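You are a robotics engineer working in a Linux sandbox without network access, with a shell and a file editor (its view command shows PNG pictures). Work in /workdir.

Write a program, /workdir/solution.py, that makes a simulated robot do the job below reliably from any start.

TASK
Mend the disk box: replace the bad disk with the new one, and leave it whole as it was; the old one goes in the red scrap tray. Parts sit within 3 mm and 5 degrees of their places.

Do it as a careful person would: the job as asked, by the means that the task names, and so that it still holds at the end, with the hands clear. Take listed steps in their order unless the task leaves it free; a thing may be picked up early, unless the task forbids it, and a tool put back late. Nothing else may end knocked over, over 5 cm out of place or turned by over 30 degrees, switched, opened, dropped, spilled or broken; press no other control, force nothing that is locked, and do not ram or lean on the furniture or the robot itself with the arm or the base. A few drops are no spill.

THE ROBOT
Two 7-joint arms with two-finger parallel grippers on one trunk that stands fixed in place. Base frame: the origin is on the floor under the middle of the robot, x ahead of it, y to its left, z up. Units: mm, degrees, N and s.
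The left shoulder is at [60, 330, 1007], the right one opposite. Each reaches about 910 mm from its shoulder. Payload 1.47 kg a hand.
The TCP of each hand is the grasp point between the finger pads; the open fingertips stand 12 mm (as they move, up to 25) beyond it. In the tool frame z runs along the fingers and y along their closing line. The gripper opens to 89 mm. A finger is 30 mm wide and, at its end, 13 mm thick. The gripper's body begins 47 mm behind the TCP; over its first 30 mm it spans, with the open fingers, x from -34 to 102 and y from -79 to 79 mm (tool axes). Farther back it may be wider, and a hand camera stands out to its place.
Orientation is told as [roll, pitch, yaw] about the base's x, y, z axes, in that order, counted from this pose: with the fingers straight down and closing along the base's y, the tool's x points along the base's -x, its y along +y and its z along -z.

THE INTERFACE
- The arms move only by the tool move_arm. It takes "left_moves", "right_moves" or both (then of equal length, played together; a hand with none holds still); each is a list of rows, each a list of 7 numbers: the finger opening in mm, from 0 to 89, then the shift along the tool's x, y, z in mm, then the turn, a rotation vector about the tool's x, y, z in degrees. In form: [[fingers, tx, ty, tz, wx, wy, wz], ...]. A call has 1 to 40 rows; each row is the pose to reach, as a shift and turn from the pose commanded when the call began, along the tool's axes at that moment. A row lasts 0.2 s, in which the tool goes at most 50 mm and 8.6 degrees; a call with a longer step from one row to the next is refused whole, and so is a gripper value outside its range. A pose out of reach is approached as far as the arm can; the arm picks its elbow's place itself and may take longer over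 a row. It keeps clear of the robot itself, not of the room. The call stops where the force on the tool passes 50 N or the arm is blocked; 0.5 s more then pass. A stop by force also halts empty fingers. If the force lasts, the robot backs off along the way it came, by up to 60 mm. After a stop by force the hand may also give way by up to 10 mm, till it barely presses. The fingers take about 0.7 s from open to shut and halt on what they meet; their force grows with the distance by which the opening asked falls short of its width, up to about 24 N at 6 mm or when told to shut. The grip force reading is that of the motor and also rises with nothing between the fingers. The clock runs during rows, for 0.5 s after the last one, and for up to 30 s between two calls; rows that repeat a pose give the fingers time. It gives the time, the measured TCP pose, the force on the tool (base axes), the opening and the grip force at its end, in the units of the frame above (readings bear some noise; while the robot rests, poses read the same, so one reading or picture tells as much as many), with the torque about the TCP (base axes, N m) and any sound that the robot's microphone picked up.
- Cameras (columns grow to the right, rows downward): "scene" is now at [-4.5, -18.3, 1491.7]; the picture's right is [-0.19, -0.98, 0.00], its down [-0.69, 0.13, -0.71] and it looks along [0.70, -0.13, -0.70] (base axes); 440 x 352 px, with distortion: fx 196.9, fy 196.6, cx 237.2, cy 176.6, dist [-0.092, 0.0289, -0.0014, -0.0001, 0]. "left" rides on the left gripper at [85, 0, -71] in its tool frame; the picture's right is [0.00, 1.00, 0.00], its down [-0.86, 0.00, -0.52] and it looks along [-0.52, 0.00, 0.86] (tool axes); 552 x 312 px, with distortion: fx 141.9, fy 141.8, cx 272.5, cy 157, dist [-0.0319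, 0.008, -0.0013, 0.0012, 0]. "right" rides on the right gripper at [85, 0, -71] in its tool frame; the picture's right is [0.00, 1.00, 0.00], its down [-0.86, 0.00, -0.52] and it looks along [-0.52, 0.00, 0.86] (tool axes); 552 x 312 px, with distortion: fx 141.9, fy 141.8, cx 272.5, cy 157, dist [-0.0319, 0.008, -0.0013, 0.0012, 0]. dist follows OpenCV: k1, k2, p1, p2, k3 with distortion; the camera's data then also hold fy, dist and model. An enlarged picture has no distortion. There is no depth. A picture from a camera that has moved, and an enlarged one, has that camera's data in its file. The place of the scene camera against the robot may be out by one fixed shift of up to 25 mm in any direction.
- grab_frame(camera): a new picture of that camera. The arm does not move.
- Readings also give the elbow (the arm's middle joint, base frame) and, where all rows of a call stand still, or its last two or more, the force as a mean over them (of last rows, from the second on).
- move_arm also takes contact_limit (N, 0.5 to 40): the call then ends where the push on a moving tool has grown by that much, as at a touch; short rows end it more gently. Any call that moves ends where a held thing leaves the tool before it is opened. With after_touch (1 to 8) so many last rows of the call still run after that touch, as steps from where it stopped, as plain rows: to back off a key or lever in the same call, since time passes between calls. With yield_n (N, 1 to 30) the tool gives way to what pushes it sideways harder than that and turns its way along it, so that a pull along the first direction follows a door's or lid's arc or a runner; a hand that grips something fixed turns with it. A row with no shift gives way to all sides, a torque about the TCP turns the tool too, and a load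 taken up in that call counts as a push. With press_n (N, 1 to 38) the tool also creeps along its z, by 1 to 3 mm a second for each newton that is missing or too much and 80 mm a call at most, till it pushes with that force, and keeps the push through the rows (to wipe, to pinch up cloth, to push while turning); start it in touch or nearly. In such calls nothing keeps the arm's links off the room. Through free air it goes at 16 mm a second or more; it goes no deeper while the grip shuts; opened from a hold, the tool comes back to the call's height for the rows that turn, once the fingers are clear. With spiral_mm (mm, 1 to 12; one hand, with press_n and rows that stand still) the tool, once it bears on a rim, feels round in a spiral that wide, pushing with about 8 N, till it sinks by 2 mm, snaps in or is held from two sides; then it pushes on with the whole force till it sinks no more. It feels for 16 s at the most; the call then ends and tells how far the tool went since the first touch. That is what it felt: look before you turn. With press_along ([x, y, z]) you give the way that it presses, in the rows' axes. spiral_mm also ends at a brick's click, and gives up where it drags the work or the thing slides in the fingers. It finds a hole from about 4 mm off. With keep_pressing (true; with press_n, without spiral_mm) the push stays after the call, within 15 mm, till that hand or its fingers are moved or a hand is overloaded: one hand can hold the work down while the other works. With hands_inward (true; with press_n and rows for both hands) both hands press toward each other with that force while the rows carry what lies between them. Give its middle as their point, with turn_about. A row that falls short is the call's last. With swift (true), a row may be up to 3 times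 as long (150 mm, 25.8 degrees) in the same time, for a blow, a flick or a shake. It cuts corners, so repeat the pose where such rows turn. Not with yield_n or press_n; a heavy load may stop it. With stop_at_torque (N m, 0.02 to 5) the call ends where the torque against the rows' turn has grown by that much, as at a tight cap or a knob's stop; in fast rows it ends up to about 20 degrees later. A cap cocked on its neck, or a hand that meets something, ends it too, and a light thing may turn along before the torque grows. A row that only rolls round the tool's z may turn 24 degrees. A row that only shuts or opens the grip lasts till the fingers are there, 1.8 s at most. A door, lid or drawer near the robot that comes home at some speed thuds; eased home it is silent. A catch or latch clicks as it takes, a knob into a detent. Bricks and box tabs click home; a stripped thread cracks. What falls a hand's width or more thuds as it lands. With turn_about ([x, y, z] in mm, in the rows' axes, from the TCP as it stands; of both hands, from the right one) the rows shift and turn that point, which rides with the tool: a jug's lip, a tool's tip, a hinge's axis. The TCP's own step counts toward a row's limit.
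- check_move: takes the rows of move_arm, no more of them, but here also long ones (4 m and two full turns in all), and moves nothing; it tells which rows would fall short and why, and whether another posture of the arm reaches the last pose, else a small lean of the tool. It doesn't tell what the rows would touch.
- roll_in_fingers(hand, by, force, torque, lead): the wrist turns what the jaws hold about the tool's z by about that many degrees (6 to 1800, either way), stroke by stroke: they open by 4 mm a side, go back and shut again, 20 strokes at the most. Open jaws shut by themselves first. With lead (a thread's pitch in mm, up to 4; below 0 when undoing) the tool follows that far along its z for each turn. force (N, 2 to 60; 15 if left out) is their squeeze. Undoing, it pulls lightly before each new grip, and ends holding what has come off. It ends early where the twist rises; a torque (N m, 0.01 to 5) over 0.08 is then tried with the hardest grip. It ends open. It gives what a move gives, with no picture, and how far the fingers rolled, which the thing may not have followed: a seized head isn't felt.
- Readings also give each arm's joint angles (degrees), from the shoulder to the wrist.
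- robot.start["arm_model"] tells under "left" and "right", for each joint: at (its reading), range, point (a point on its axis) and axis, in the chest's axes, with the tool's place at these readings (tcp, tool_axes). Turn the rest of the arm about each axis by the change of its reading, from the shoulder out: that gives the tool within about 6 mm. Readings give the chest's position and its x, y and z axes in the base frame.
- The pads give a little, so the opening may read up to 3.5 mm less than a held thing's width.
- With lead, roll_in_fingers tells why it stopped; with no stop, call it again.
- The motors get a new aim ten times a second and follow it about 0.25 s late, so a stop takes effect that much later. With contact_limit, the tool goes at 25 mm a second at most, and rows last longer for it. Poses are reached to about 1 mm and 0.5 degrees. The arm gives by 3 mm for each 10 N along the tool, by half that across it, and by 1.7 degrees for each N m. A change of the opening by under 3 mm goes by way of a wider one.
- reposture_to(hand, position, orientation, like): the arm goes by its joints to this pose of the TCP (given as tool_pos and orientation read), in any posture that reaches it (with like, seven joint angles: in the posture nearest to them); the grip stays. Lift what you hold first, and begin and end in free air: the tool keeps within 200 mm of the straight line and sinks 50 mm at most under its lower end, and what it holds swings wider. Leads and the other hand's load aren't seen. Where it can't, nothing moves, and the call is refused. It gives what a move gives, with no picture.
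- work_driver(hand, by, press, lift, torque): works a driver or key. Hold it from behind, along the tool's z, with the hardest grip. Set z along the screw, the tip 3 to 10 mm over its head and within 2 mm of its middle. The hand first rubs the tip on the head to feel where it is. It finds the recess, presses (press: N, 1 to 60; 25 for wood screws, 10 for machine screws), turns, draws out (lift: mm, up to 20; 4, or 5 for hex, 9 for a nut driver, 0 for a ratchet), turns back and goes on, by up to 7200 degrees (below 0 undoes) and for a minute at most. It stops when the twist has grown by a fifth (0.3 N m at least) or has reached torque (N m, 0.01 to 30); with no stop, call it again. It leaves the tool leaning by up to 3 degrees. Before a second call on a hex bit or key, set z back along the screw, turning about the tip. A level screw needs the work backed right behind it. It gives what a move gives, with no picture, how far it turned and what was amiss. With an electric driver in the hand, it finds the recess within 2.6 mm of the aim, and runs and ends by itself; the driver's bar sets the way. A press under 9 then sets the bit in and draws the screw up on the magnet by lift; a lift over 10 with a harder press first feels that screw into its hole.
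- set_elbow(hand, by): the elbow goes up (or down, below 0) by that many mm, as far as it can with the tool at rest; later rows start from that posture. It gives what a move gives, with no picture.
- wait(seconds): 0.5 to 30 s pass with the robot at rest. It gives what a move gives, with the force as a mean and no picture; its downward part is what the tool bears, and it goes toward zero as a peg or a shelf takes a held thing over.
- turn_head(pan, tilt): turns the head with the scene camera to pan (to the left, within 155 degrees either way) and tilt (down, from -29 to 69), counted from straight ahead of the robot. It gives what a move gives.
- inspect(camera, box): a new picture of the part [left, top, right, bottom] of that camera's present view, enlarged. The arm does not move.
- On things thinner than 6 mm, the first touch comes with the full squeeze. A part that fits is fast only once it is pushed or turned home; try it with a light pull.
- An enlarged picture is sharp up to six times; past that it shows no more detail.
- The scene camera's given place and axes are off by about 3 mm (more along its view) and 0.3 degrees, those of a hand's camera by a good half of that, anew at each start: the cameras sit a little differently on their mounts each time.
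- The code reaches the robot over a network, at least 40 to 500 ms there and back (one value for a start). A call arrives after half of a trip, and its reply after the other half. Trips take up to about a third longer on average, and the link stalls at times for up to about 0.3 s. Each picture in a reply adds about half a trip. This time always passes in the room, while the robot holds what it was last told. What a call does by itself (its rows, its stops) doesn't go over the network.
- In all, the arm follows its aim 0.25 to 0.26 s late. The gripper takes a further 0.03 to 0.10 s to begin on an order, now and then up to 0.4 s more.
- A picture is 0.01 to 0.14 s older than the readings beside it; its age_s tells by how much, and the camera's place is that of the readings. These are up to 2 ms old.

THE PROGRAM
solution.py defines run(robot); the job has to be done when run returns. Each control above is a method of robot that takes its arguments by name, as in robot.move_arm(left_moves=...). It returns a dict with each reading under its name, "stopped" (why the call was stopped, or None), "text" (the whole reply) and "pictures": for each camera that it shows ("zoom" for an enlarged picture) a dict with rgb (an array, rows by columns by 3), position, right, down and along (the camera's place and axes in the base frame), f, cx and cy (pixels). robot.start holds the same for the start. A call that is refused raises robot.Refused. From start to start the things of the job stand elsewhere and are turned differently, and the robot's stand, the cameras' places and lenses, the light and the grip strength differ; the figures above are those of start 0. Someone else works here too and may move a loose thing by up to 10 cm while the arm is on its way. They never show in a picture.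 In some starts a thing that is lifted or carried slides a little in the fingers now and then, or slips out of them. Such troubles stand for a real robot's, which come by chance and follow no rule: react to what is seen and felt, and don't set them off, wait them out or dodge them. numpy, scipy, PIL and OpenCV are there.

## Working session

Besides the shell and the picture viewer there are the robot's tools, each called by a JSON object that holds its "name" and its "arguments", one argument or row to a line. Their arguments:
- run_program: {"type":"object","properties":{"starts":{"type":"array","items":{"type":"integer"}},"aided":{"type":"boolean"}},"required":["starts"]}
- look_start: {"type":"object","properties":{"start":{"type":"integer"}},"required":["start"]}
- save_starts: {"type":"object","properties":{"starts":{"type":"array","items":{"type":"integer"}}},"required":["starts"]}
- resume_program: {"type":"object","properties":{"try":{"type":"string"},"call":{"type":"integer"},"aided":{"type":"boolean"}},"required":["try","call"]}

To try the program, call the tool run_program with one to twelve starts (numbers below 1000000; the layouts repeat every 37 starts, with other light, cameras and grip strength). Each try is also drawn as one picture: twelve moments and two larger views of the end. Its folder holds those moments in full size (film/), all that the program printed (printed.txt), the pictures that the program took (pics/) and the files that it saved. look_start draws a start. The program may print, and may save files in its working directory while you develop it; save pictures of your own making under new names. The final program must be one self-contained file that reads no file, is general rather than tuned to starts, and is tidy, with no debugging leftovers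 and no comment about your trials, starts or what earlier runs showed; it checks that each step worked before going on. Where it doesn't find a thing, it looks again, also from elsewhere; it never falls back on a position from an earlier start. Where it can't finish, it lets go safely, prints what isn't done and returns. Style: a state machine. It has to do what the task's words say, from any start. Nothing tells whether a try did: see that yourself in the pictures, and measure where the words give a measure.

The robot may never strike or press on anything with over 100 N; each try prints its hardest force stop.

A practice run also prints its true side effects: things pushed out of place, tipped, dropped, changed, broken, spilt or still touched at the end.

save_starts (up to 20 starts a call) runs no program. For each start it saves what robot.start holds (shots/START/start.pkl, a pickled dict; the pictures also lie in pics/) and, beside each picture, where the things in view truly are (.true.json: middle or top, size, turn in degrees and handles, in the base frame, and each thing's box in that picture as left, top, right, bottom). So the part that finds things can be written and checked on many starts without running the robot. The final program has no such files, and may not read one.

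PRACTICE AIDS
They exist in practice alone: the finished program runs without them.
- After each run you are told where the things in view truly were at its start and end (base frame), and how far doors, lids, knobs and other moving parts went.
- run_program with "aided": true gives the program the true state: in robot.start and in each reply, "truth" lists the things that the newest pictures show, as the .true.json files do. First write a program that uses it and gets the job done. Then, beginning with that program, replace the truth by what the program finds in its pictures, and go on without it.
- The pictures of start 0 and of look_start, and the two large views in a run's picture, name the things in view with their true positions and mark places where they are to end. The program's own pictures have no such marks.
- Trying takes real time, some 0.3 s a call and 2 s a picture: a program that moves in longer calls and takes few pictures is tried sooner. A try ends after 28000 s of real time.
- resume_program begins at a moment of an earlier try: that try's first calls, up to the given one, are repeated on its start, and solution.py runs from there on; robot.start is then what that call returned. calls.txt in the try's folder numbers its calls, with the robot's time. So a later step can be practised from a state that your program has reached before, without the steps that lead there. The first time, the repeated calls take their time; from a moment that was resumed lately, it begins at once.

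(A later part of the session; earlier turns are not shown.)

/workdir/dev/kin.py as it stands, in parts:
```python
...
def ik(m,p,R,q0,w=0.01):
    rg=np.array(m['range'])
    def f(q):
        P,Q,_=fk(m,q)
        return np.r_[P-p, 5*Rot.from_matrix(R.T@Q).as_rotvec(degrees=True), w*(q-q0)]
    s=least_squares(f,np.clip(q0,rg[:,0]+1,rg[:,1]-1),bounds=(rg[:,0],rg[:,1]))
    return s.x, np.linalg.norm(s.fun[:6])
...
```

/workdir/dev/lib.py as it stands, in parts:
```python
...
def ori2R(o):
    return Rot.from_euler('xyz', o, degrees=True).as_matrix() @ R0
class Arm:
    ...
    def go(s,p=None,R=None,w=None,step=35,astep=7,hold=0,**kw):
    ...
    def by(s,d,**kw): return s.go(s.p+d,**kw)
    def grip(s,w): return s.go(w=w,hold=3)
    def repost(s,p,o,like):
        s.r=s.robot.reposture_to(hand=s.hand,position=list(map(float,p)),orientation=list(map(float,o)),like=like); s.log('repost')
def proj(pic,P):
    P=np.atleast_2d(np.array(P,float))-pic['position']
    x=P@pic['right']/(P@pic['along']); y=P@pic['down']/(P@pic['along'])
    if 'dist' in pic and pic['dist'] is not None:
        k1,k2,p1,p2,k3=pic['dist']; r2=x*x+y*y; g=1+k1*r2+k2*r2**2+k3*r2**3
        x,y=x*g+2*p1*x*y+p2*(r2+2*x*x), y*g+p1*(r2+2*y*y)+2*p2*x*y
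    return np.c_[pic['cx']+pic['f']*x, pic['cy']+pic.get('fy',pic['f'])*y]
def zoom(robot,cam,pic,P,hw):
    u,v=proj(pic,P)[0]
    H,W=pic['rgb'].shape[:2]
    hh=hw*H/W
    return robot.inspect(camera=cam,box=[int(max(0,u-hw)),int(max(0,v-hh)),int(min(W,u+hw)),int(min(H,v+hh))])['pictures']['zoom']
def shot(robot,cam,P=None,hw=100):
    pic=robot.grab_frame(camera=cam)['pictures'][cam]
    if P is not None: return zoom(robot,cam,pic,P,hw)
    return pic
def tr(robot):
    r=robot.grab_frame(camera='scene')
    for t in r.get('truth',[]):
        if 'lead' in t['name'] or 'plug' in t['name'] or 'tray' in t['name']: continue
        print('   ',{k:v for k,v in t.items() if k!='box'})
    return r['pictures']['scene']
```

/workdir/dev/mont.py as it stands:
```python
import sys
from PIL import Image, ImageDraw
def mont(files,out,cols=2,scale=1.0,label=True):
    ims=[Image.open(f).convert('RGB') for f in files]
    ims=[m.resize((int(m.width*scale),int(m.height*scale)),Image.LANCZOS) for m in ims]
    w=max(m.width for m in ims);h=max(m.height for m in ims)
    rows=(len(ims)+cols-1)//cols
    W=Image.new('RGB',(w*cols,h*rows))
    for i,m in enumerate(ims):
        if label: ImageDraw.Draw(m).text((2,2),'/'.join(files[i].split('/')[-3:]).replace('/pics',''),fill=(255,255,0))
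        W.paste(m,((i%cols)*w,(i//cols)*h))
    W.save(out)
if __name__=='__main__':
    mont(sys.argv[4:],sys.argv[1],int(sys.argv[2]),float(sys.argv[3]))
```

View /workdir/pics/m.png

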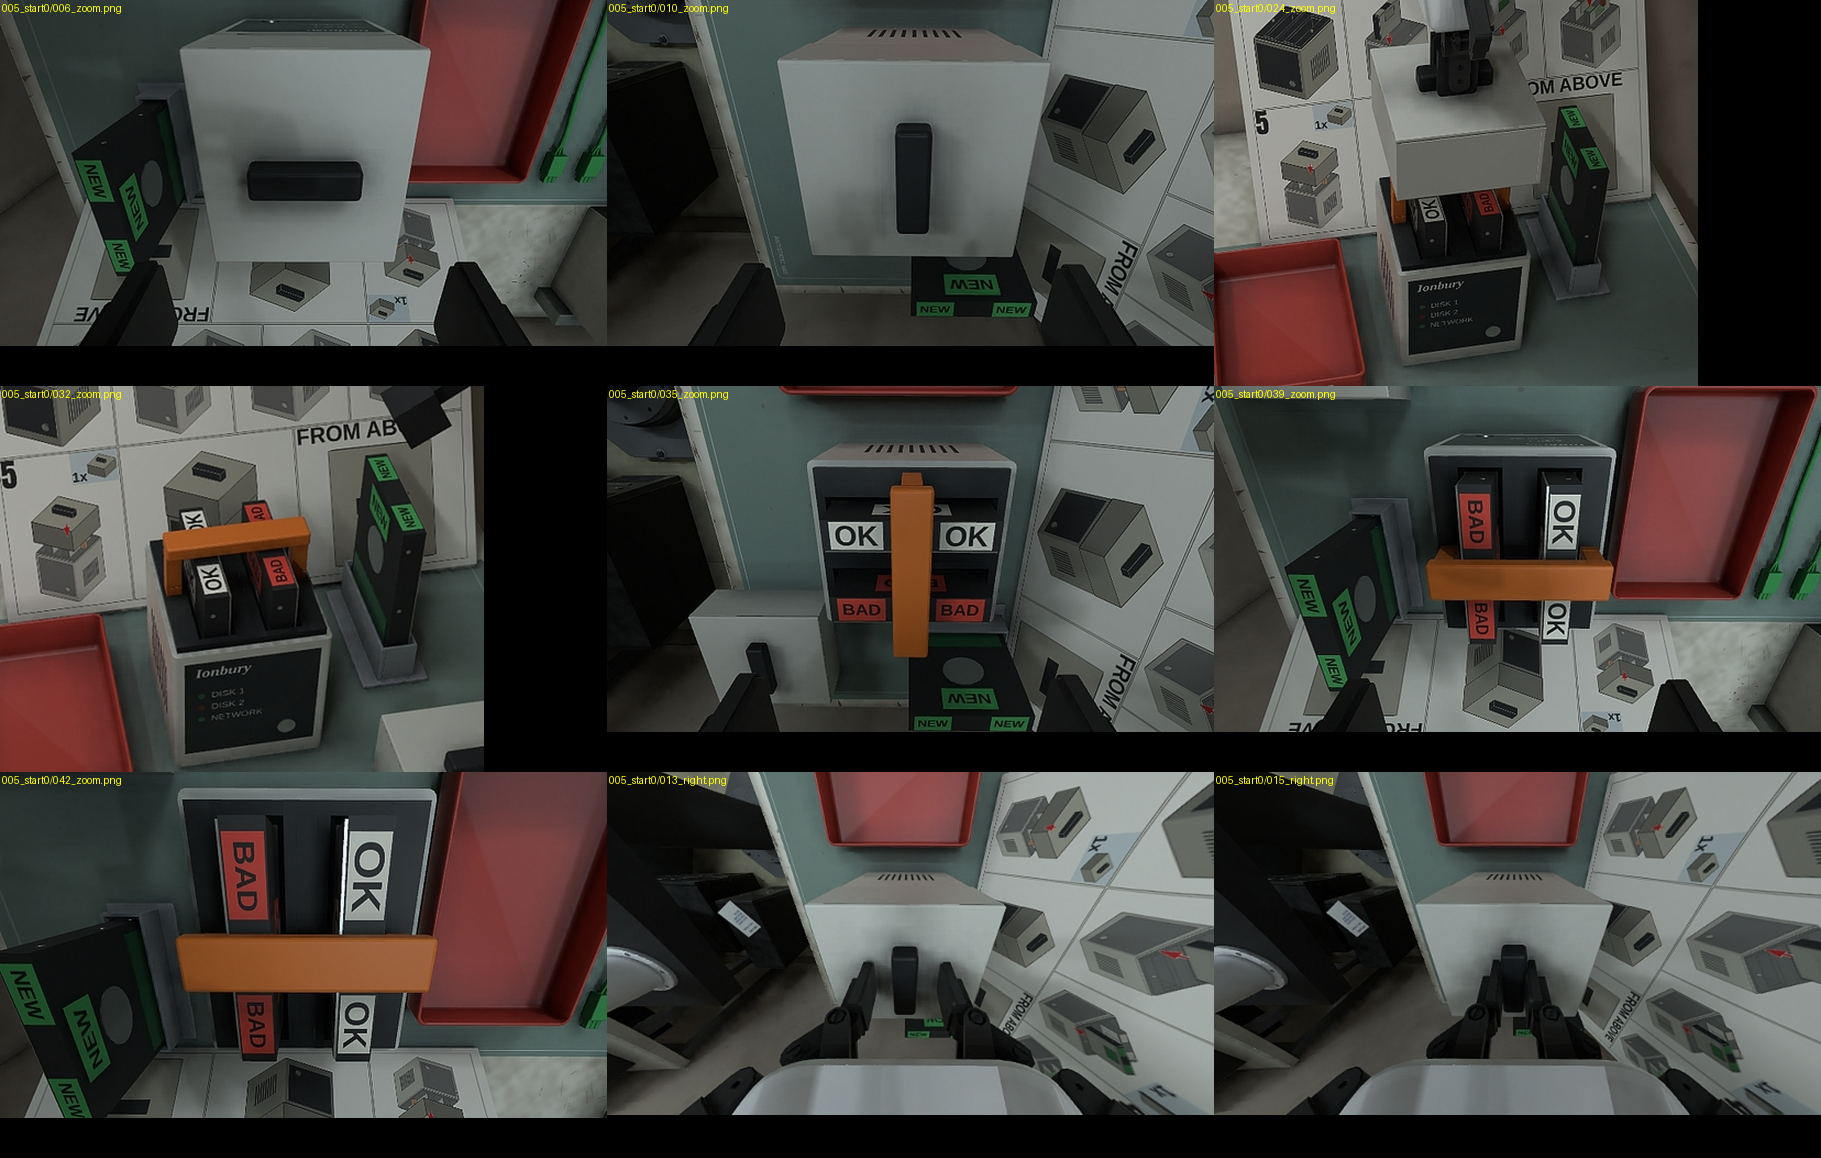

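```bash
cd /workdir; cat dev/lib.py > solution.py; cat >> solution.py <<'EOF'
def run(robot):
    A=Arm(robot,'right',robot.wait(seconds=0.5))
    A.go([675,-180,980],ori2R([0,0,-90]),w=45)
    A.go([675,-180,927],ori2R([0,0,-90]),w=45)
    A.go([675,-180,926],ori2R([0,0,-90]),w=45)
    A.grip(0)
    shot(robot,'right',[675,-180,890],120)
    for i in range(6): A.by([0,0,3],hold=2)
    A.by([0,0,60],step=10,hold=2)
    s=tr(robot)
    zoom(robot,'scene',s,[675,-180,920],37)
    shot(robot,'right',[675,-180,920],120)
    A.go([500,-170,1000])
    s=tr(robot)
    zoom(robot,'scene',s,[500,-170,950],37)
    A.go([500,-170,815])
    A.by([0,0,-30],contact_limit=3,step=3)
    A.grip(50)
    A.by([0,0,200])
    s=tr(robot)
    zoom(robot,'scene',s,[500,-170,760],37)
    A.go([675,-204,980],ori2R([0,0,0]),w=40)
    shot(robot,'right',[675,-180,880],120)
    A.go([675,-204,930],ori2R([0,0,0]),w=40)
    A.go([675,-204,900],ori2R([0,0,0]),w=40,contact_limit=5)
    A.grip(0)
    for i in range(10): A.by([0,0,3],hold=2)
    A.by([0,0,130],step=10,hold=2)
    s=tr(robot)
    zoom(robot,'scene',s,[675,-204,940],45)
    shot(robot,'right')
    shot(robot,'right',[675,-204,880],80)
EOF
```

```text
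(no output)
```

{"name": "resume_program", "arguments": {
  "try": "runs/005_start0",
  "call": 37,
  "aided": true
}}

```text
start 0: the program ran to its end; ended at 97 s after 49 calls; force stops 0; side effects: nas bad is still touched; picture: runs/006_start0/film.png
truly, at the start (base frame, mm): new disk middle [725.0, -315.0, 818.0], turned -90.0 degrees; disk box lid middle [675.0, -180.0, 897.0], turned -90.0 degrees; scrap tray top [665.0, -22.0, 744.0], turned -90.0 degrees; green lead middle [625.0, 108.0, 743.0]; red scrap tray middle [665.0, -22.0, 760.0], turned -90.0 degrees; yellow lead middle [625.0, 200.0, 743.0]; green plug middle [748.0, 88.0, 747.0], turned -90.0 degrees; green plug middle [748.0, 128.0, 747.0], turned -90.0 degrees; disk box middle [675.0, -180.0, 806.0], turned -90.0 degrees; yellow plug middle [748.0, 178.0, 747.0], turned -90.0 degrees; purple lead middle [625.0, 294.0, 743.0]; yellow plug middle [748.0, 222.0, 747.0], turned -90.0 degrees
truly, at the end (base frame, mm): good disk middle [675.0, -156.0, 826.0], turned -90.0 degrees; new disk middle [725.0, -315.0, 818.0], turned -90.0 degrees; orange clamp bar middle [500.0, -170.0, 764.0], turned -90.0 degrees; disk box lid middle [521.0, -330.0, 778.0], turned -90.0 degrees; bad disk middle [674.0, -205.0, 970.0], turned -90.0 degrees; scrap tray top [665.0, -22.0, 744.0], turned -90.0 degrees; disk box middle [675.0, -180.0, 806.0], turned -90.0 degrees; leaflet middle [889.0, -220.0, 873.0], turned -90.0 degrees; red scrap tray middle [665.0, -22.0, 760.0], turned -90.0 degrees; purple lead middle [625.0, 294.0, 743.0]; green plug middle [748.0, 88.0, 747.0], turned -90.0 degrees; green lead middle [625.0, 108.0, 743.0]
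, -0.1, -3.4] T [0.0, 0.01, 0.03] w 20.0 24.1 j [5, 33, 8, 80, -5, 66, -165] None t 83.6 []
go [ 674.3 -204.3  912. ] -> [675.3, -204.4, 914.3] [0.1, -0.4, -0.2] F [3.5, 0.8, -0.1] T [0.05, 0.0, -0.01] w 20.0 23.8 j [5, 33, 8, 79, -5, 66, -165] None t 84.8 ['heard: snap']
go [ 675.3 -204.4  917.3] -> [675.3, -204.4, 914.3] [0.1, -0.3, -0.2] F [4.0, 2.2, -4.0] T [0.06, -0.16, 0.01] w 20.0 24.1 j [6, 33, 6, 79, -3, 66, -166] None t 86.0 []
go [ 675.3 -204.4  917.3] -> [675.1, -204.5, 914.3] [0.1, -0.4, -0.3] F [6.1, 1.9, -6.9] T [0.07, -0.25, -0.08] w 20.0 23.9 j [6, 33, 6, 79, -3, 66, -166] None t 87.3 []
go [ 675.1 -204.5  917.3] -> [674.6, -204.8, 920.7] [0.0, -0.2, -0.2] F [0.4, 0.6, -4.1] T [0.03, -0.07, 0.0] w 20.0 23.8 j [6, 33, 6, 79, -3, 67, -166] None t 88.5 ['heard: pop']
go [ 674.6 -204.8  923.7] -> [674.7, -204.8, 923.5] [0.0, -0.1, -0.2] F [-0.1, -0.4, -4.5] T [-0.03, -0.02, -0.03] w 20.0 23.6 j [6, 33, 6, 78, -3, 68, -166] None t 89.7 []
go [ 674.7 -204.8  926.5] -> [674.5, -204.9, 926.4] [0.0, -0.1, -0.2] F [0.1, 0.3, -3.4] T [-0.02, 0.02, -0.03] w 20.0 23.6 j [6, 33, 6, 78, -3, 68, -166] None t 91.0 []
go [ 674.5 -204.9  929.4] -> [674.7, -204.9, 929.6] [0.0, -0.1, -0.2] F [0.4, -0.4, -3.4] T [0.04, -0.03, 0.02] w 20.0 23.6 j [6, 33, 6, 77, -3, 69, -166] None t 92.2 []
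go [ 674.7 -204.9 1059.6] -> [674.1, -204.6, 1059.3] [0.0, -0.1, -0.3] F [-0.1, 0.0, -3.4] T [-0.01, 0.01, -0.01] w 20.0 24.4 j [7, 35, 7, 53, -4, 91, -166] None t 95.8 []
    {'name': 'good disk', 'centre': [675.0, -156.0, 826.0], 'size': [20.0, 102.0, 147.0], 'yaw': -90.0, 'tilt': 0, 'foot_top_z': [752.0, 899.0]}
    {'name': 'new disk', 'centre': [725.0, -315.0, 818.0], 'size': [20.0, 102.0, 147.0], 'yaw': -90.0, 'tilt': 0, 'foot_top_z': [745.0, 892.0]}
    {'name': 'orange clamp bar', 'centre': [500.0, -170.0, 764.0], 'size': [104.0, 22.0, 48.0], 'yaw': -90.0, 'tilt': 0, 'foot_top_z': [740.0, 787.0]}
    {'name': 'disk box lid', 'centre': [521.0, -330.0, 778.0], 'size': [117.0, 128.0, 76.0], 'yaw': -90.0, 'tilt': 0, 'foot_top_z': [740.0, 815.0]}
    {'name': 'bad disk', 'centre': [674.0, -205.0, 970.0], 'size': [20.0, 102.0, 147.0], 'yaw': -90.0, 'tilt': 0, 'foot_top_z': [897.0, 1044.0]}
    {'name': 'disk box', 'centre': [675.0, -180.0, 806.0], 'size': [116.0, 129.0, 132.0], 'yaw': -90.0, 'tilt': 0, 'foot_top_z': [740.0, 872.0]}
    {'name': 'leaflet', 'centre': [889.0, -220.0, 873.0], 'size': [420.0, 193.0, 265.0], 'yaw': -90.0, 'tilt': 0, 'foot_top_z': [740.0, 1005.0]}
```

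```bash
cd /workdir; grep -v "'name'" runs/006_start0/printed.txt | sed -e 's/ j \[[^]]*\]//' | cut -c1-190 | head -30; python3 dev/mont.py pics/m.png 3 1.1 $(ls runs/006_start0/pics/*zoom.png | tail -8) $(ls runs/006_start0/pics/*right.png | tail -1)
```

```text
go [ 675. -180.  980.] -> [675.4, -180.1, 981.1] [0.0, 0.2, -90.4] F [-0.1, -0.4, 0.4] T [-0.03, 0.0, -0.02] w 44.9 0.1 None t 45.5 []
go [ 675. -180.  927.] -> [674.4, -180.8, 927.0] [0.1, -0.2, -89.8] F [-0.7, 0.1, 0.3] T [-0.02, -0.02, -0.03] w 44.9 0.1 None t 46.6 []
go [ 675. -180.  926.] -> [674.6, -179.3, 925.8] [-0.3, -0.1, -89.8] F [0.3, -0.6, -0.9] T [0.01, 0.02, 0.01] w 44.9 0.1 None t 47.4 []
go [ 674.6 -179.3  925.8] -> [674.9, -179.5, 925.6] [-0.3, -0.1, -89.8] F [1.0, 0.0, 1.1] T [0.01, -0.04, 0.0] w 22.0 24.3 None t 49.2 []
go [ 674.9 -179.5  928.6] -> [675.0, -179.5, 925.6] [-0.3, -0.1, -89.9] F [0.8, 0.1, -4.1] T [0.03, -0.08, -0.03] w 22.0 24.1 None t 50.8 []
go [ 675.  -179.5  928.6] -> [675.0, -179.8, 931.6] [-0.3, -0.1, -89.8] F [0.3, 0.1, 0.0] T [0.0, 0.01, 0.0] w 22.0 23.2 None t 52.0 ['heard: pop']
go [ 675.  -179.8  934.6] -> [675.4, -179.9, 933.9] [-0.4, -0.1, -89.8] F [0.5, 0.6, -0.4] T [0.01, -0.01, -0.02] w 22.0 23.8 None t 53.3 []
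go [ 675.4 -179.9  936.9] -> [675.2, -179.6, 936.8] [-0.4, -0.1, -89.8] F [0.6, 0.0, -1.1] T [0.01, 0.0, 0.0] w 22.0 23.8 None t 54.5 []
go [ 675.2 -179.6  939.8] -> [675.0, -179.9, 940.9] [-0.4, -0.1, -89.8] F [0.3, -0.5, 0.3] T [0.0, -0.02, 0.02] w 22.0 24.3 None t 55.7 []
go [ 675.  -179.9  943.9] -> [675.0, -179.7, 943.0] [-0.4, -0.1, -89.8] F [0.1, 0.6, 0.3] T [-0.02, -0.03, 0.0] w 22.0 24.0 None t 57.0 []
go [ 675.  -179.7 1003. ] -> [675.0, -179.6, 1003.3] [-0.4, -0.1, -89.8] F [-1.0, -0.2, -0.1] T [0.0, 0.05, -0.01] w 22.0 23.9 None t 59.4 []
go [ 500. -170. 1000.] -> [501.4, -169.8, 1000.5] [-0.3, -0.1, -89.8] F [0.3, -0.1, -1.4] T [0.0, 0.0, -0.02] w 22.0 23.8 None t 62.8 []
go [ 500. -170.  815.] -> [499.5, -169.2, 813.5] [-0.2, 0.1, -89.9] F [0.5, -1.0, -0.7] T [-0.01, -0.01, 0.0] w 22.0 24.0 None t 65.2 []
go [ 499.5 -169.2  783.5] -> [500.5, -168.9, 800.6] [-0.2, 0.1, -89.8] F [-0.7, -0.3, 0.8] T [-0.02, 0.02, 0.0] w 22.0 24.4 stopped in row 7 (right hand): the force on the tool changed by as
go [ 500.5 -168.9  800.6] -> [500.5, -168.9, 800.6] [-0.2, 0.1, -89.9] F [0.2, 0.0, -0.3] T [-0.02, -0.01, 0.02] w 49.9 0.1 None t 68.8 []
go [ 500.5 -168.9 1000.6] -> [499.0, -170.1, 999.9] [-0.2, 0.1, -89.9] F [0.1, -0.1, 0.4] T [-0.05, 0.02, 0.03] w 49.9 0.2 None t 70.6 []
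go [ 675. -204.  980.] -> [676.0, -203.5, 981.1] [0.0, 0.1, -0.2] F [1.0, -0.6, 0.3] T [0.03, 0.0, 0.03] w 40.0 0.1 None t 74.3 []
go [ 675. -204.  930.] -> [675.6, -202.8, 930.0] [0.0, -0.1, 0.2] F [-0.2, 0.9, -0.6] T [0.03, 0.01, -0.03] w 40.0 0.1 None t 75.9 []
go [ 675. -204.  900.] -> [674.0, -204.0, 899.8] [0.0, -0.1, -0.3] F [-0.8, 0.0, -0.3] T [0.0, 0.02, 0.02] w 40.0 0.0 None t 77.9 []
go [ 674.  -204.   899.8] -> [674.0, -204.4, 899.7] [0.0, -0.1, -0.2] F [-1.5, -0.2, 0.6] T [-0.03, -0.02, 0.06] w 20.0 23.9 None t 79.7 []
go [ 674.  -204.4  902.7] -> [673.9, -204.3, 901.0] [0.0, 0.0, -0.3] F [-0.7, 0.2, -2.1] T [0.01, 0.0, -0.02] w 20.0 23.5 None t 81.0 ['heard: pop']
go [ 673.9 -204.3  904. ] -> [673.3, -204.3, 904.3] [0.0, -0.1, -0.3] F [0.3, 0.5, -3.3] T [0.01, 0.03, 0.0] w 20.0 24.3 None t 82.2 []
go [ 673.3 -204.3  907.3] -> [674.3, -204.3, 909.0] [0.0, -0.1, -0.3] F [0.2, -0.1, -3.4] T [0.0, 0.01, 0.03] w 20.0 24.1 None t 83.6 []
go [ 674.3 -204.3  912. ] -> [675.3, -204.4, 914.3] [0.1, -0.4, -0.2] F [3.5, 0.8, -0.1] T [0.05, 0.0, -0.01] w 20.0 23.8 None t 84.8 ['heard: snap']
go [ 675.3 -204.4  917.3] -> [675.3, -204.4, 914.3] [0.1, -0.3, -0.2] F [4.0, 2.2, -4.0] T [0.06, -0.16, 0.01] w 20.0 24.1 None t 86.0 []
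go [ 675.3 -204.4  917.3] -> [675.1, -204.5, 914.3] [0.1, -0.4, -0.3] F [6.1, 1.9, -6.9] T [0.07, -0.25, -0.08] w 20.0 23.9 None t 87.3 []
go [ 675.1 -204.5  917.3] -> [674.6, -204.8, 920.7] [0.0, -0.2, -0.2] F [0.4, 0.6, -4.1] T [0.03, -0.07, 0.0] w 20.0 23.8 None t 88.5 ['heard: pop']
go [ 674.6 -204.8  923.7] -> [674.7, -204.8, 923.5] [0.0, -0.1, -0.2] F [-0.1, -0.4, -4.5] T [-0.03, -0.02, -0.03] w 20.0 23.6 None t 89.7 []
go [ 674.7 -204.8  926.5] -> [674.5, -204.9, 926.4] [0.0, -0.1, -0.2] F [0.1, 0.3, -3.4] T [-0.02, 0.02, -0.03] w 20.0 23.6 None t 91.0 []
go [ 674.5 -204.9  929.4] -> [674.7, -204.9, 929.6] [0.0, -0.1, -0.2] F [0.4, -0.4, -3.4] T [0.04, -0.03, 0.02] w 20.0 23.6 None t 92.2 []
```

View /workdir/pics/m.png

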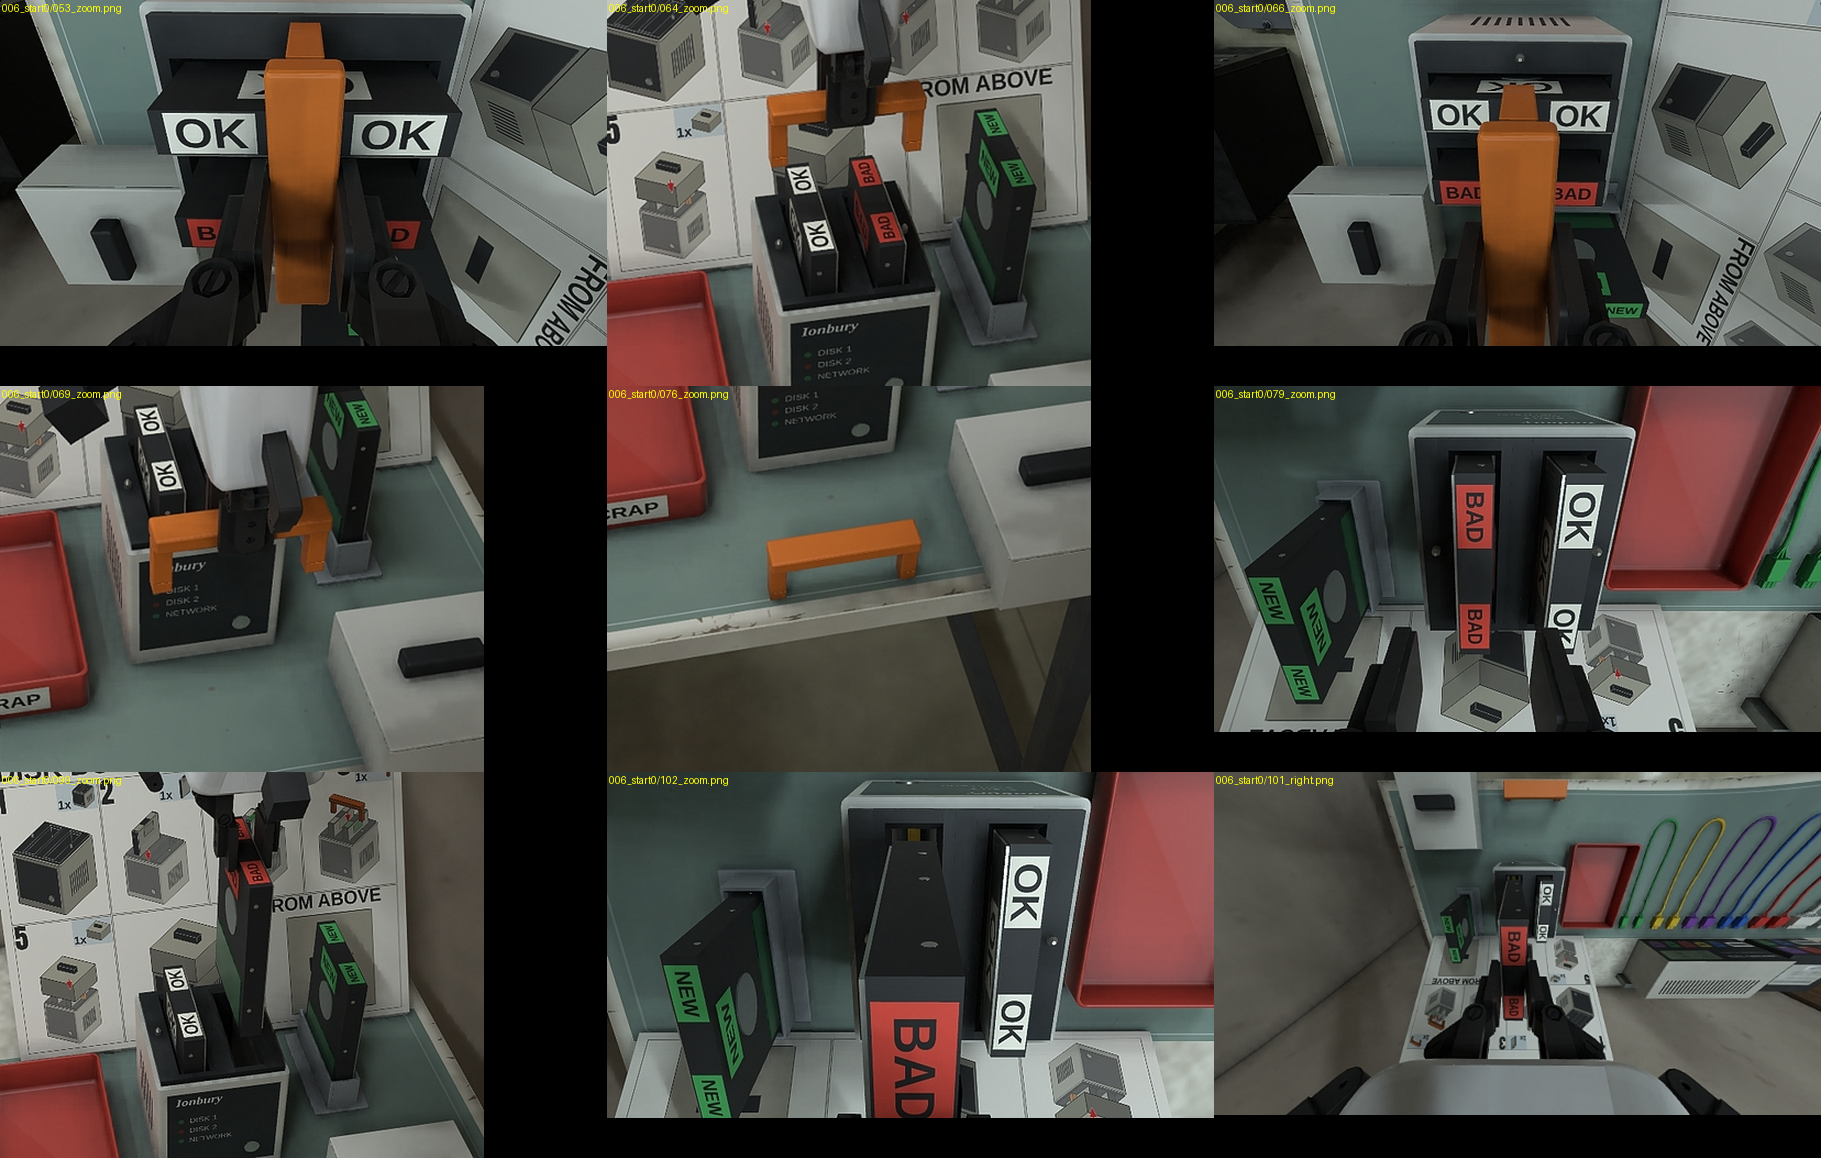

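```bash
cd /workdir; cat > dev/reach.py <<'EOF'
from kin import *
st=pickle.load(open('/workdir/shots/0/start.pkl','rb'))
m=st['arm_model']['right']
m['range'][3]=[25,181]
m['range'][6]=[-400,400]
np.set_printoptions(suppress=True,precision=1)
for pitch in [0,-10,-20,-30]:
    out=[]
    for z in [880,920,950,980,1010,1040,1070]:
        q,e=ik(m,np.array([1000,-330,z],float),ori2R([0,pitch,0]),np.array([0,50,0,30,0,80,-180.]))
        lo,hi=500,1000
        for i in range(12):
            x=(lo+hi)/2
            q,e=ik(m,np.array([x,-330,z],float),ori2R([0,pitch,0]),np.array([0,50,0,40,0,80,-180.]),w=0.001)
            if e<0.3: lo=x
            else: hi=x
        out.append((z,round(lo-60)))
    print(pitch,out)
EOF
cd dev; python3 reach.py
cat > view.py <<'EOF'
import json,numpy as np,cv2,sys
from lib import *
def load(path):
    d=json.load(open(path[:-4]+'.json'))
    p={k:(np.array(v,float) if isinstance(v,list) else v) for k,v in d.items()}
    p['rgb']=cv2.imread(path)[:,:,::-1].copy()
    return p
def ortho(pic,o,ux,uy,w,h,s,grid=10,gain=1.0):
    # image with centre o, right ux, up uy
    a=(np.arange(int(w*s))-w*s/2+.5)/s; b=-(np.arange(int(h*s))-h*s/2+.5)/s
    A,B=np.meshgrid(a,b)
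    P=np.array(o,float)+A[...,None]*np.array(ux)+B[...,None]*np.array(uy)
    uv=proj(pic,P.reshape(-1,3)).reshape(*A.shape,2).astype(np.float32)
    im=cv2.remap(pic['rgb'],uv[...,0],uv[...,1],cv2.INTER_CUBIC)
    im=(255*(im/255.)**(1/gain)).astype(np.uint8)
    if grid:
        for g in np.arange(-(w//2//grid)*grid,w/2,grid):
            x=int(round(w*s/2+g*s)); cv2.line(im,(x,0),(x,8),(255,255,0),1); im[::6,min(x,im.shape[1]-1)]=(255,255,0)
            if g%(2*grid)==0: cv2.putText(im,str(int(g)),(x-8,20),0,.35,(0,255,255),1)
        for g in np.arange(-(h//2//grid)*grid,h/2,grid):
            y=int(round(h*s/2-g*s)); im[min(y,im.shape[0]-1),::6]=(255,255,0)
            if g%(2*grid)==0: cv2.putText(im,str(int(g)),(2,y+3),0,.35,(0,255,255),1)
    return im
def save(ims,out='/workdir/pics/m.png',cols=3):
    h=max(i.shape[0] for i in ims);w=max(i.shape[1] for i in ims)
    W=np.zeros((h*((len(ims)+cols-1)//cols),w*cols,3),np.uint8)
    for k,i in enumerate(ims): W[k//cols*h:k//cols*h+i.shape[0],k%cols*w:k%cols*w+i.shape[1]]=i
    cv2.imwrite(out,W[:,:,::-1])
EOF
cd ..; cat dev/lib.py > solution.py; cat >> solution.py <<'EOF'
def run(robot):
    A=Arm(robot,'right',robot.wait(seconds=0.5))
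    A.go([640,-204,1060])
    A.go([640,-22,1060],ori2R([0,0,-90]))
    A.go([735,-22,920],ori2R([0,0,-90]))
    def pose(t,foot):
        Q=Rot.from_euler('y',-t,degrees=True).as_matrix()
        return np.array(foot)+Q@np.array([10,0,148]), Q@ori2R([0,0,-90])
    for t in (10,20,30,40,50,60):
        p,R=pose(t,[730,-22,752]); A.go(p,R)
    s=tr(robot)
    zoom(robot,'scene',s,[640,-22,800],55)
    p,R=pose(68,[730,-22,750]); A.go(p,R,contact_limit=5)
    A.by([0,0,-12],contact_limit=3,step=2)
    s=tr(robot)
    zoom(robot,'scene',s,[640,-22,800],55)
    shot(robot,'left')
    A.grip(30)
    A.by(A.R@[0,0,-40],step=5)
    s=tr(robot)
    zoom(robot,'scene',s,[640,-22,800],55)
    A.by([0,0,200])
    A.go([640,-204,1000],ori2R([0,-20,0]),w=60)
    shot(robot,'right',[675,-204,872],100)
    A.go([720,-204,970],ori2R([0,0,0]),w=60)
    shot(robot,'right',[675,-204,872],130)
    A.go([725,-315,950],ori2R([0,-20,0]),w=60)
    shot(robot,'right',[725,-315,850],140)
    tr(robot)
EOF
```

```text
0 [(880, 714), (920, 705), (950, 697), (980, 687), (1010, 675), (1040, 662), (1070, 647)]
-10 [(880, 759), (920, 751), (950, 743), (980, 734), (1010, 724), (1040, 711), (1070, 697)]
-20 [(880, 800), (920, 794), (950, 788), (980, 780), (1010, 770), (1040, 759), (1070, 747)]
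-30 [(880, 836), (920, 832), (950, 827), (980, 821), (1010, 813), (1040, 804), (1070, 793)]
```

{"name": "resume_program", "arguments": {
  "try": "runs/006_start0",
  "call": 86,
  "aided": true
}}

```text
start 0: the program ran to its end; ended at 132 s after 32 calls; force stops 0; side effects: none; picture: runs/007_start0/film.png
truly, at the start (base frame, mm): new disk middle [725.0, -315.0, 818.0], turned -90.0 degrees; disk box lid middle [675.0, -180.0, 897.0], turned -90.0 degrees; scrap tray top [665.0, -22.0, 744.0], turned -90.0 degrees; green lead middle [625.0, 108.0, 743.0]; red scrap tray middle [665.0, -22.0, 760.0], turned -90.0 degrees; yellow lead middle [625.0, 200.0, 743.0]; green plug middle [748.0, 88.0, 747.0], turned -90.0 degrees; green plug middle [748.0, 128.0, 747.0], turned -90.0 degrees; disk box middle [675.0, -180.0, 806.0], turned -90.0 degrees; yellow plug middle [748.0, 178.0, 747.0], turned -90.0 degrees; purple lead middle [625.0, 294.0, 743.0]; yellow plug middle [748.0, 222.0, 747.0], turned -90.0 degrees
truly, at the end (base frame, mm): good disk middle [675.0, -156.0, 826.0], turned -90.0 degrees; new disk middle [725.0, -315.0, 818.0], turned -90.0 degrees; orange clamp bar middle [499.0, -170.0, 764.0], turned -90.0 degrees; disk box lid middle [521.0, -330.0, 778.0], turned -90.0 degrees; bad disk middle [661.0, -25.0, 754.0], turned 15.0 degrees; scrap tray top [665.0, -22.0, 744.0], turned -90.0 degrees; disk box middle [675.0, -180.0, 806.0], turned -90.0 degrees; leaflet middle [889.0, -220.0, 873.0], turned -90.0 degrees; red scrap tray middle [665.0, -22.0, 760.0], turned -90.0 degrees; purple lead middle [625.0, 294.0, 743.0]
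'yaw': -90.0, 'tilt': 0, 'foot_top_z': [752.0, 899.0]}
    {'name': 'new disk', 'centre': [725.0, -315.0, 818.0], 'size': [20.0, 102.0, 147.0], 'yaw': -90.0, 'tilt': 0, 'foot_top_z': [745.0, 892.0]}
    {'name': 'orange clamp bar', 'centre': [499.0, -170.0, 764.0], 'size': [104.0, 22.0, 48.0], 'yaw': -90.0, 'tilt': 0, 'foot_top_z': [740.0, 787.0]}
    {'name': 'disk box lid', 'centre': [521.0, -330.0, 778.0], 'size': [117.0, 128.0, 76.0], 'yaw': -90.0, 'tilt': 0, 'foot_top_z': [740.0, 815.0]}
    {'name': 'bad disk', 'centre': [661.0, -25.0, 754.0], 'size': [20.0, 102.0, 147.0], 'yaw': 15.0, 'tilt': 90, 'foot_top_z': [744.0, 764.0]}
    {'name': 'disk box', 'centre': [675.0, -180.0, 806.0], 'size': [116.0, 129.0, 132.0], 'yaw': -90.0, 'tilt': 0, 'foot_top_z': [740.0, 872.0]}
go [ 559.9  -23.2 1022.6] -> [559.1, -21.3, 1023.3] [67.7, 0.0, -89.9] F [0.4, -0.4, -0.3] T [-0.03, 0.0, -0.01] w 29.3 0.1 j [121, 50, -88, 135, 17, -7, -48] None t 123.1 []
go [ 640. -204. 1000.] -> [640.3, -205.1, 999.9] [-0.1, -20.3, 0.3] F [0.4, 0.4, 0.4] T [-0.03, 0.0, 0.0] w 59.4 0.0 j [140, -16, -121, 106, -26, 47, -150] None t 126.8 []
go [ 720. -204.  970.] -> [719.0, -203.7, 970.3] [0.0, 0.4, -0.4] F [0.1, -0.4, 0.0] T [0.02, -0.03, -0.02] w 59.4 0.0 j [171, -53, -133, 46, -35, 90, -156] None t 128.4 []
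go [ 725. -315.  950.] -> [727.4, -313.0, 950.4] [-0.1, -20.1, 0.3] F [0.4, 0.3, 0.1] T [0.01, -0.01, 0.04] w 59.4 0.0 j [137, -39, -121, 90, -45, 52, -153] None t 131.0 []
    {'name': 'good disk', 'centre': [675.0, -156.0, 826.0], 'size': [20.0, 102.0, 147.0], 'yaw': -90.0, 'tilt': 0, 'foot_top_z': [752.0, 899.0]}
    {'name': 'new disk', 'centre': [725.0, -315.0, 818.0], 'size': [20.0, 102.0, 147.0], 'yaw': -90.0, 'tilt': 0, 'foot_top_z': [745.0, 892.0]}
    {'name': 'orange clamp bar', 'centre': [499.0, -170.0, 764.0], 'size': [104.0, 22.0, 48.0], 'yaw': -90.0, 'tilt': 0, 'foot_top_z': [740.0, 787.0]}
    {'name': 'disk box lid', 'centre': [521.0, -330.0, 778.0], 'size': [117.0, 128.0, 76.0], 'yaw': -90.0, 'tilt': 0, 'foot_top_z': [740.0, 815.0]}
    {'name': 'bad disk', 'centre': [661.0, -25.0, 754.0], 'size': [20.0, 102.0, 147.0], 'yaw': 15.0, 'tilt': 90, 'foot_top_z': [744.0, 764.0]}
    {'name': 'disk box', 'centre': [675.0, -180.0, 806.0], 'size': [116.0, 129.0, 132.0], 'yaw': -90.0, 'tilt': 0, 'foot_top_z': [740.0, 872.0]}
    {'name': 'leaflet', 'centre': [889.0, -220.0, 873.0], 'size': [420.0, 193.0, 265.0], 'yaw': -90.0, 'tilt': 0, 'foot_top_z': [740.0, 1005.0]}
```

```bash
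cd /workdir; grep -v "'name'" runs/007_start0/printed.txt | cut -c1-190 | sed -n '2,13p'; python3 dev/mont.py pics/m.png 3 1.1 $(ls runs/007_start0/pics/*zoom.png | tail -6)
```

```text
go [ 640.  -22. 1060.] -> [636.9, -22.1, 1058.2] [0.3, 0.2, -89.9] F [-0.4, -0.1, -4.7] T [0.0, -0.02, 0.02] w 19.7 24.2 j [33, 52, -25, 24, 20, 104, -66] None t 101.6 []
go [735. -22. 920.] -> [636.9, -22.3, 1058.0] [0.3, 0.2, -89.8] F [0.2, -0.6, -4.8] T [0.02, 0.01, 0.01] w 19.7 23.7 j [33, 53, -25, 22, 21, 105, -66] None t 102.4 ['right hand out of reach,
go [714.1 -22.  899.5] -> [713.5, -21.4, 900.4] [9.9, -0.1, -90.0] F [-0.5, 0.3, -3.3] T [0.01, 0.05, 0.02] w 19.7 23.8 j [39, 52, -26, 55, 17, 66, -71] None t 105.0 []
go [688.8 -22.  894.5] -> [688.9, -21.1, 893.8] [20.0, 0.2, -90.1] F [0.7, 0.2, -3.5] T [0.03, 0.09, -0.01] w 19.7 24.4 j [50, 40, -30, 83, 14, 43, -68] None t 106.8 []
go [664.7 -22.  885.2] -> [665.2, -23.1, 885.3] [29.9, -0.2, -89.9] F [0.6, -0.7, -3.4] T [0.02, 0.14, 0.02] w 19.7 24.2 j [60, 35, -36, 100, 8, 24, -62] None t 107.8 []
go [642.5 -22.  871.8] -> [643.2, -22.2, 870.9] [40.1, 0.2, -89.8] F [0.1, -0.8, -3.8] T [0.0, 0.2, -0.02] w 19.7 23.6 j [72, 37, -45, 113, 4, 6, -53] None t 108.9 []
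go [623.1 -22.  854.8] -> [622.5, -21.0, 855.8] [49.9, -0.2, -90.0] F [-0.4, -0.3, -4.2] T [0.03, 0.22, -0.03] w 19.7 23.9 j [85, 46, -55, 121, 7, -7, -45] None t 110.0 []
go [606.8 -22.  834.7] -> [606.4, -22.4, 834.6] [60.3, 0.2, -90.3] F [0.0, -0.3, -4.2] T [-0.01, 0.23, 0.02] w 19.7 23.5 j [93, 60, -59, 125, 16, -19, -37] None t 111.1 []
go [596.5 -22.  814.7] -> [596.8, -22.6, 815.2] [67.8, -0.4, -90.0] F [0.1, 1.0, -3.9] T [-0.01, 0.28, 0.03] w 19.7 23.7 j [98, 73, -60, 126, 25, -24, -33] None t 113.7 []
go [596.8 -22.6 803.2] -> [597.2, -23.4, 807.8] [68.4, -0.1, -90.0] F [0.9, 0.8, -3.0] T [0.01, 0.08, -0.02] w 19.7 23.6 j [98, 75, -59, 125, 26, -25, -32] stopped in row 6 (right hand): the
go [597.2 -23.4 807.8] -> [596.1, -23.0, 807.6] [67.8, 0.0, -89.9] F [-0.2, 0.3, -1.7] T [0.0, 0.0, -0.01] w 30.0 0.8 j [98, 74, -59, 125, 25, -25, -32] None t 117.8 []
go [559.1 -23.1 822.7] -> [559.9, -23.2, 822.6] [67.8, 0.0, -90.0] F [0.4, 0.0, -0.8] T [-0.03, 0.01, -0.01] w 29.3 0.0 j [105, 72, -60, 132, 27, -24, -32] None t 120.8 []
```

View /workdir/pics/m.png

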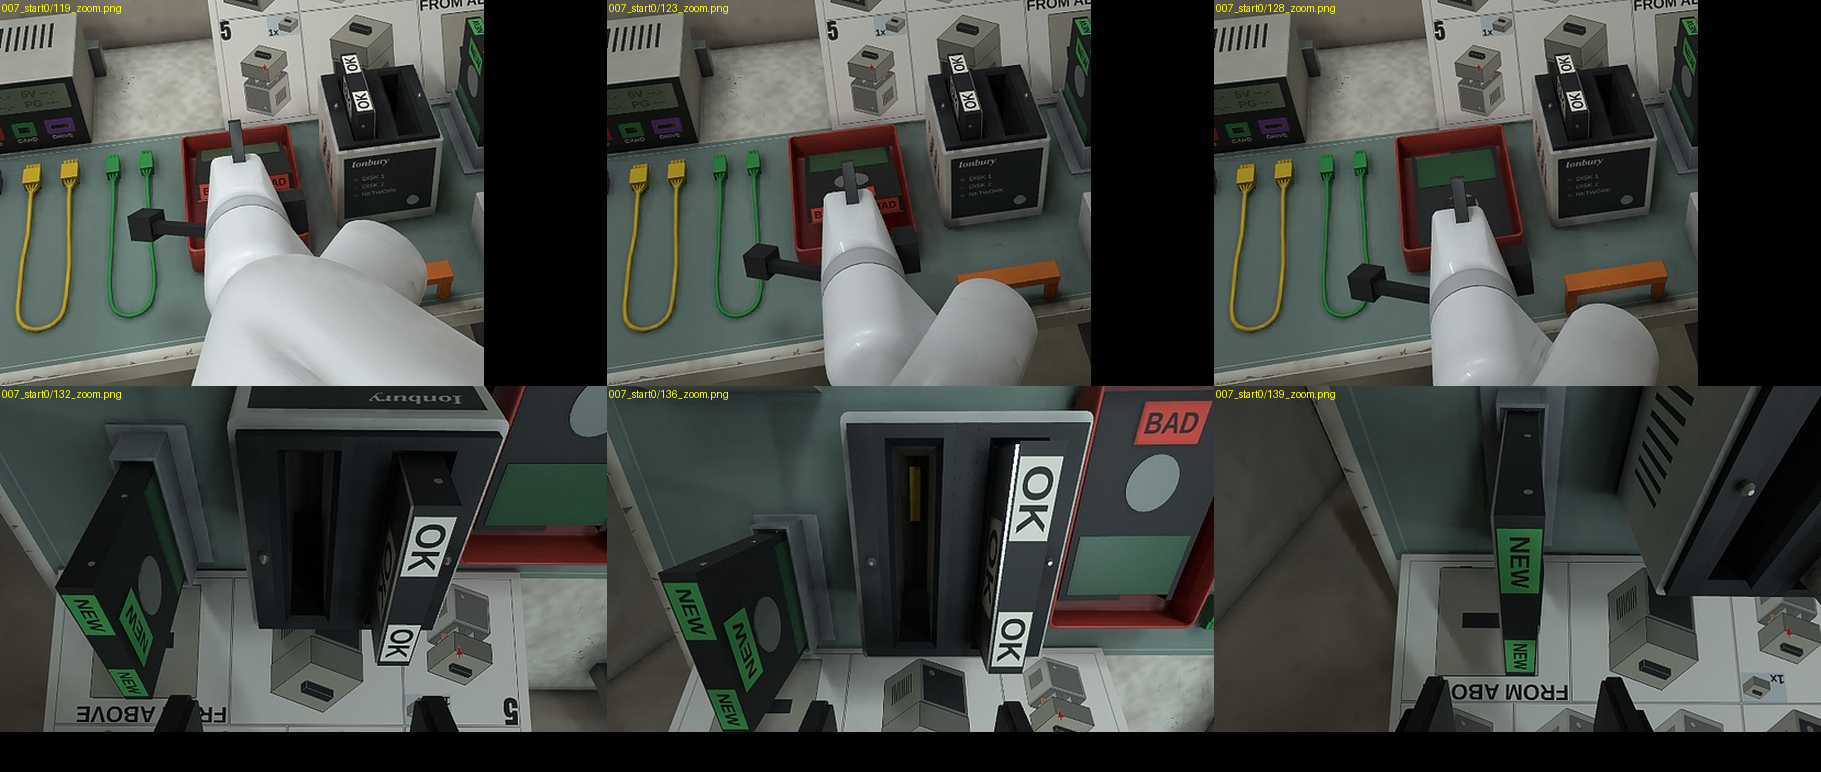

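```bash
cd /workdir; cat dev/lib.py > solution.py; cat >> solution.py <<'EOF'
def run(robot):
    A=Arm(robot,'right',robot.wait(seconds=0.5))
    A.by([-60,0,80])
    A.repost([660,-315,1030],[0,-15,0],[0,30,15,70,-10,70,-165])
    Rp=ori2R([0,-15,0])
    A.go([725-4,-315,930],Rp,w=45)
    A.go([725-6,-315,894],Rp,w=45)
    A.go([725-6,-315,894],Rp,w=45)
    A.grip(0)
    p0=A.p
    A.by([0,0,60],step=6,hold=2)
    A.go([700,-315,1035],Rp)
    A.go([675-6,-204,1035],Rp)
    A.go([675-6,-204,1030],Rp)
    shot(robot,'right',[625,-204,890],130)
    s=tr(robot)
    zoom(robot,'scene',s,[675,-204,900],45)
    A.go([675-6,-204,930],Rp,contact_limit=10,step=5,hold=2)
    A.go([675-6,-204,925],Rp,hold=2)
    for i in range(14):
        A.by([0,0,-2],hold=2)
        if A.r['right_wrist_force'][2]>15: break
    s=tr(robot)
    A.grip(45)
    A.by([0,0,80])
    shot(robot,'right',[675,-204,890],130)
    A.go([500,-170,980],ori2R([0,0,-90]))
    A.go([500,-170,850],ori2R([0,0,-90]))
    shot(robot,'right',[500,-170,780],130)
    A.go([499.5,-170,801],ori2R([0,0,-90]))
    A.go([499.5,-170,800.5],ori2R([0,0,-90]))
    A.grip(0)
    A.go([499.5,-170,970],ori2R([0,0,-90]))
    A.go([675,-180,970],ori2R([0,0,-90]))
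    A.go([675,-180,945],ori2R([0,0,-90]))
    A.go([675,-180,940],ori2R([0,0,-90]))
    shot(robot,'right',[675,-180,890],130)
    for i in range(14):
        A.by([0,0,-2],hold=2)
        if A.r['right_wrist_force'][2]>15: break
    s=tr(robot)
    A.grip(45)
    A.by([0,0,60])
    A.go([521,-330,980],ori2R([0,0,-90]))
    A.go([521,-330,827],ori2R([0,0,-90]))
    A.go([521,-330,826],ori2R([0,0,-90]))
    A.grip(0)
    A.go([521,-330,1012],ori2R([0,0,-90]))
    A.go([675,-180,1012],ori2R([0,0,-90]))
    A.go([675,-180,970],ori2R([0,0,-90]),contact_limit=8)
    A.go([675,-180,965],ori2R([0,0,-90]))
    shot(robot,'right',[675,-180,890],130)
    for i in range(14):
        A.by([0,0,-2],hold=2)
        if A.r['right_wrist_force'][2]>15: break
    A.grip(45)
    A.by([0,0,60])
    s=tr(robot)
EOF
```

```text
(no output)
```

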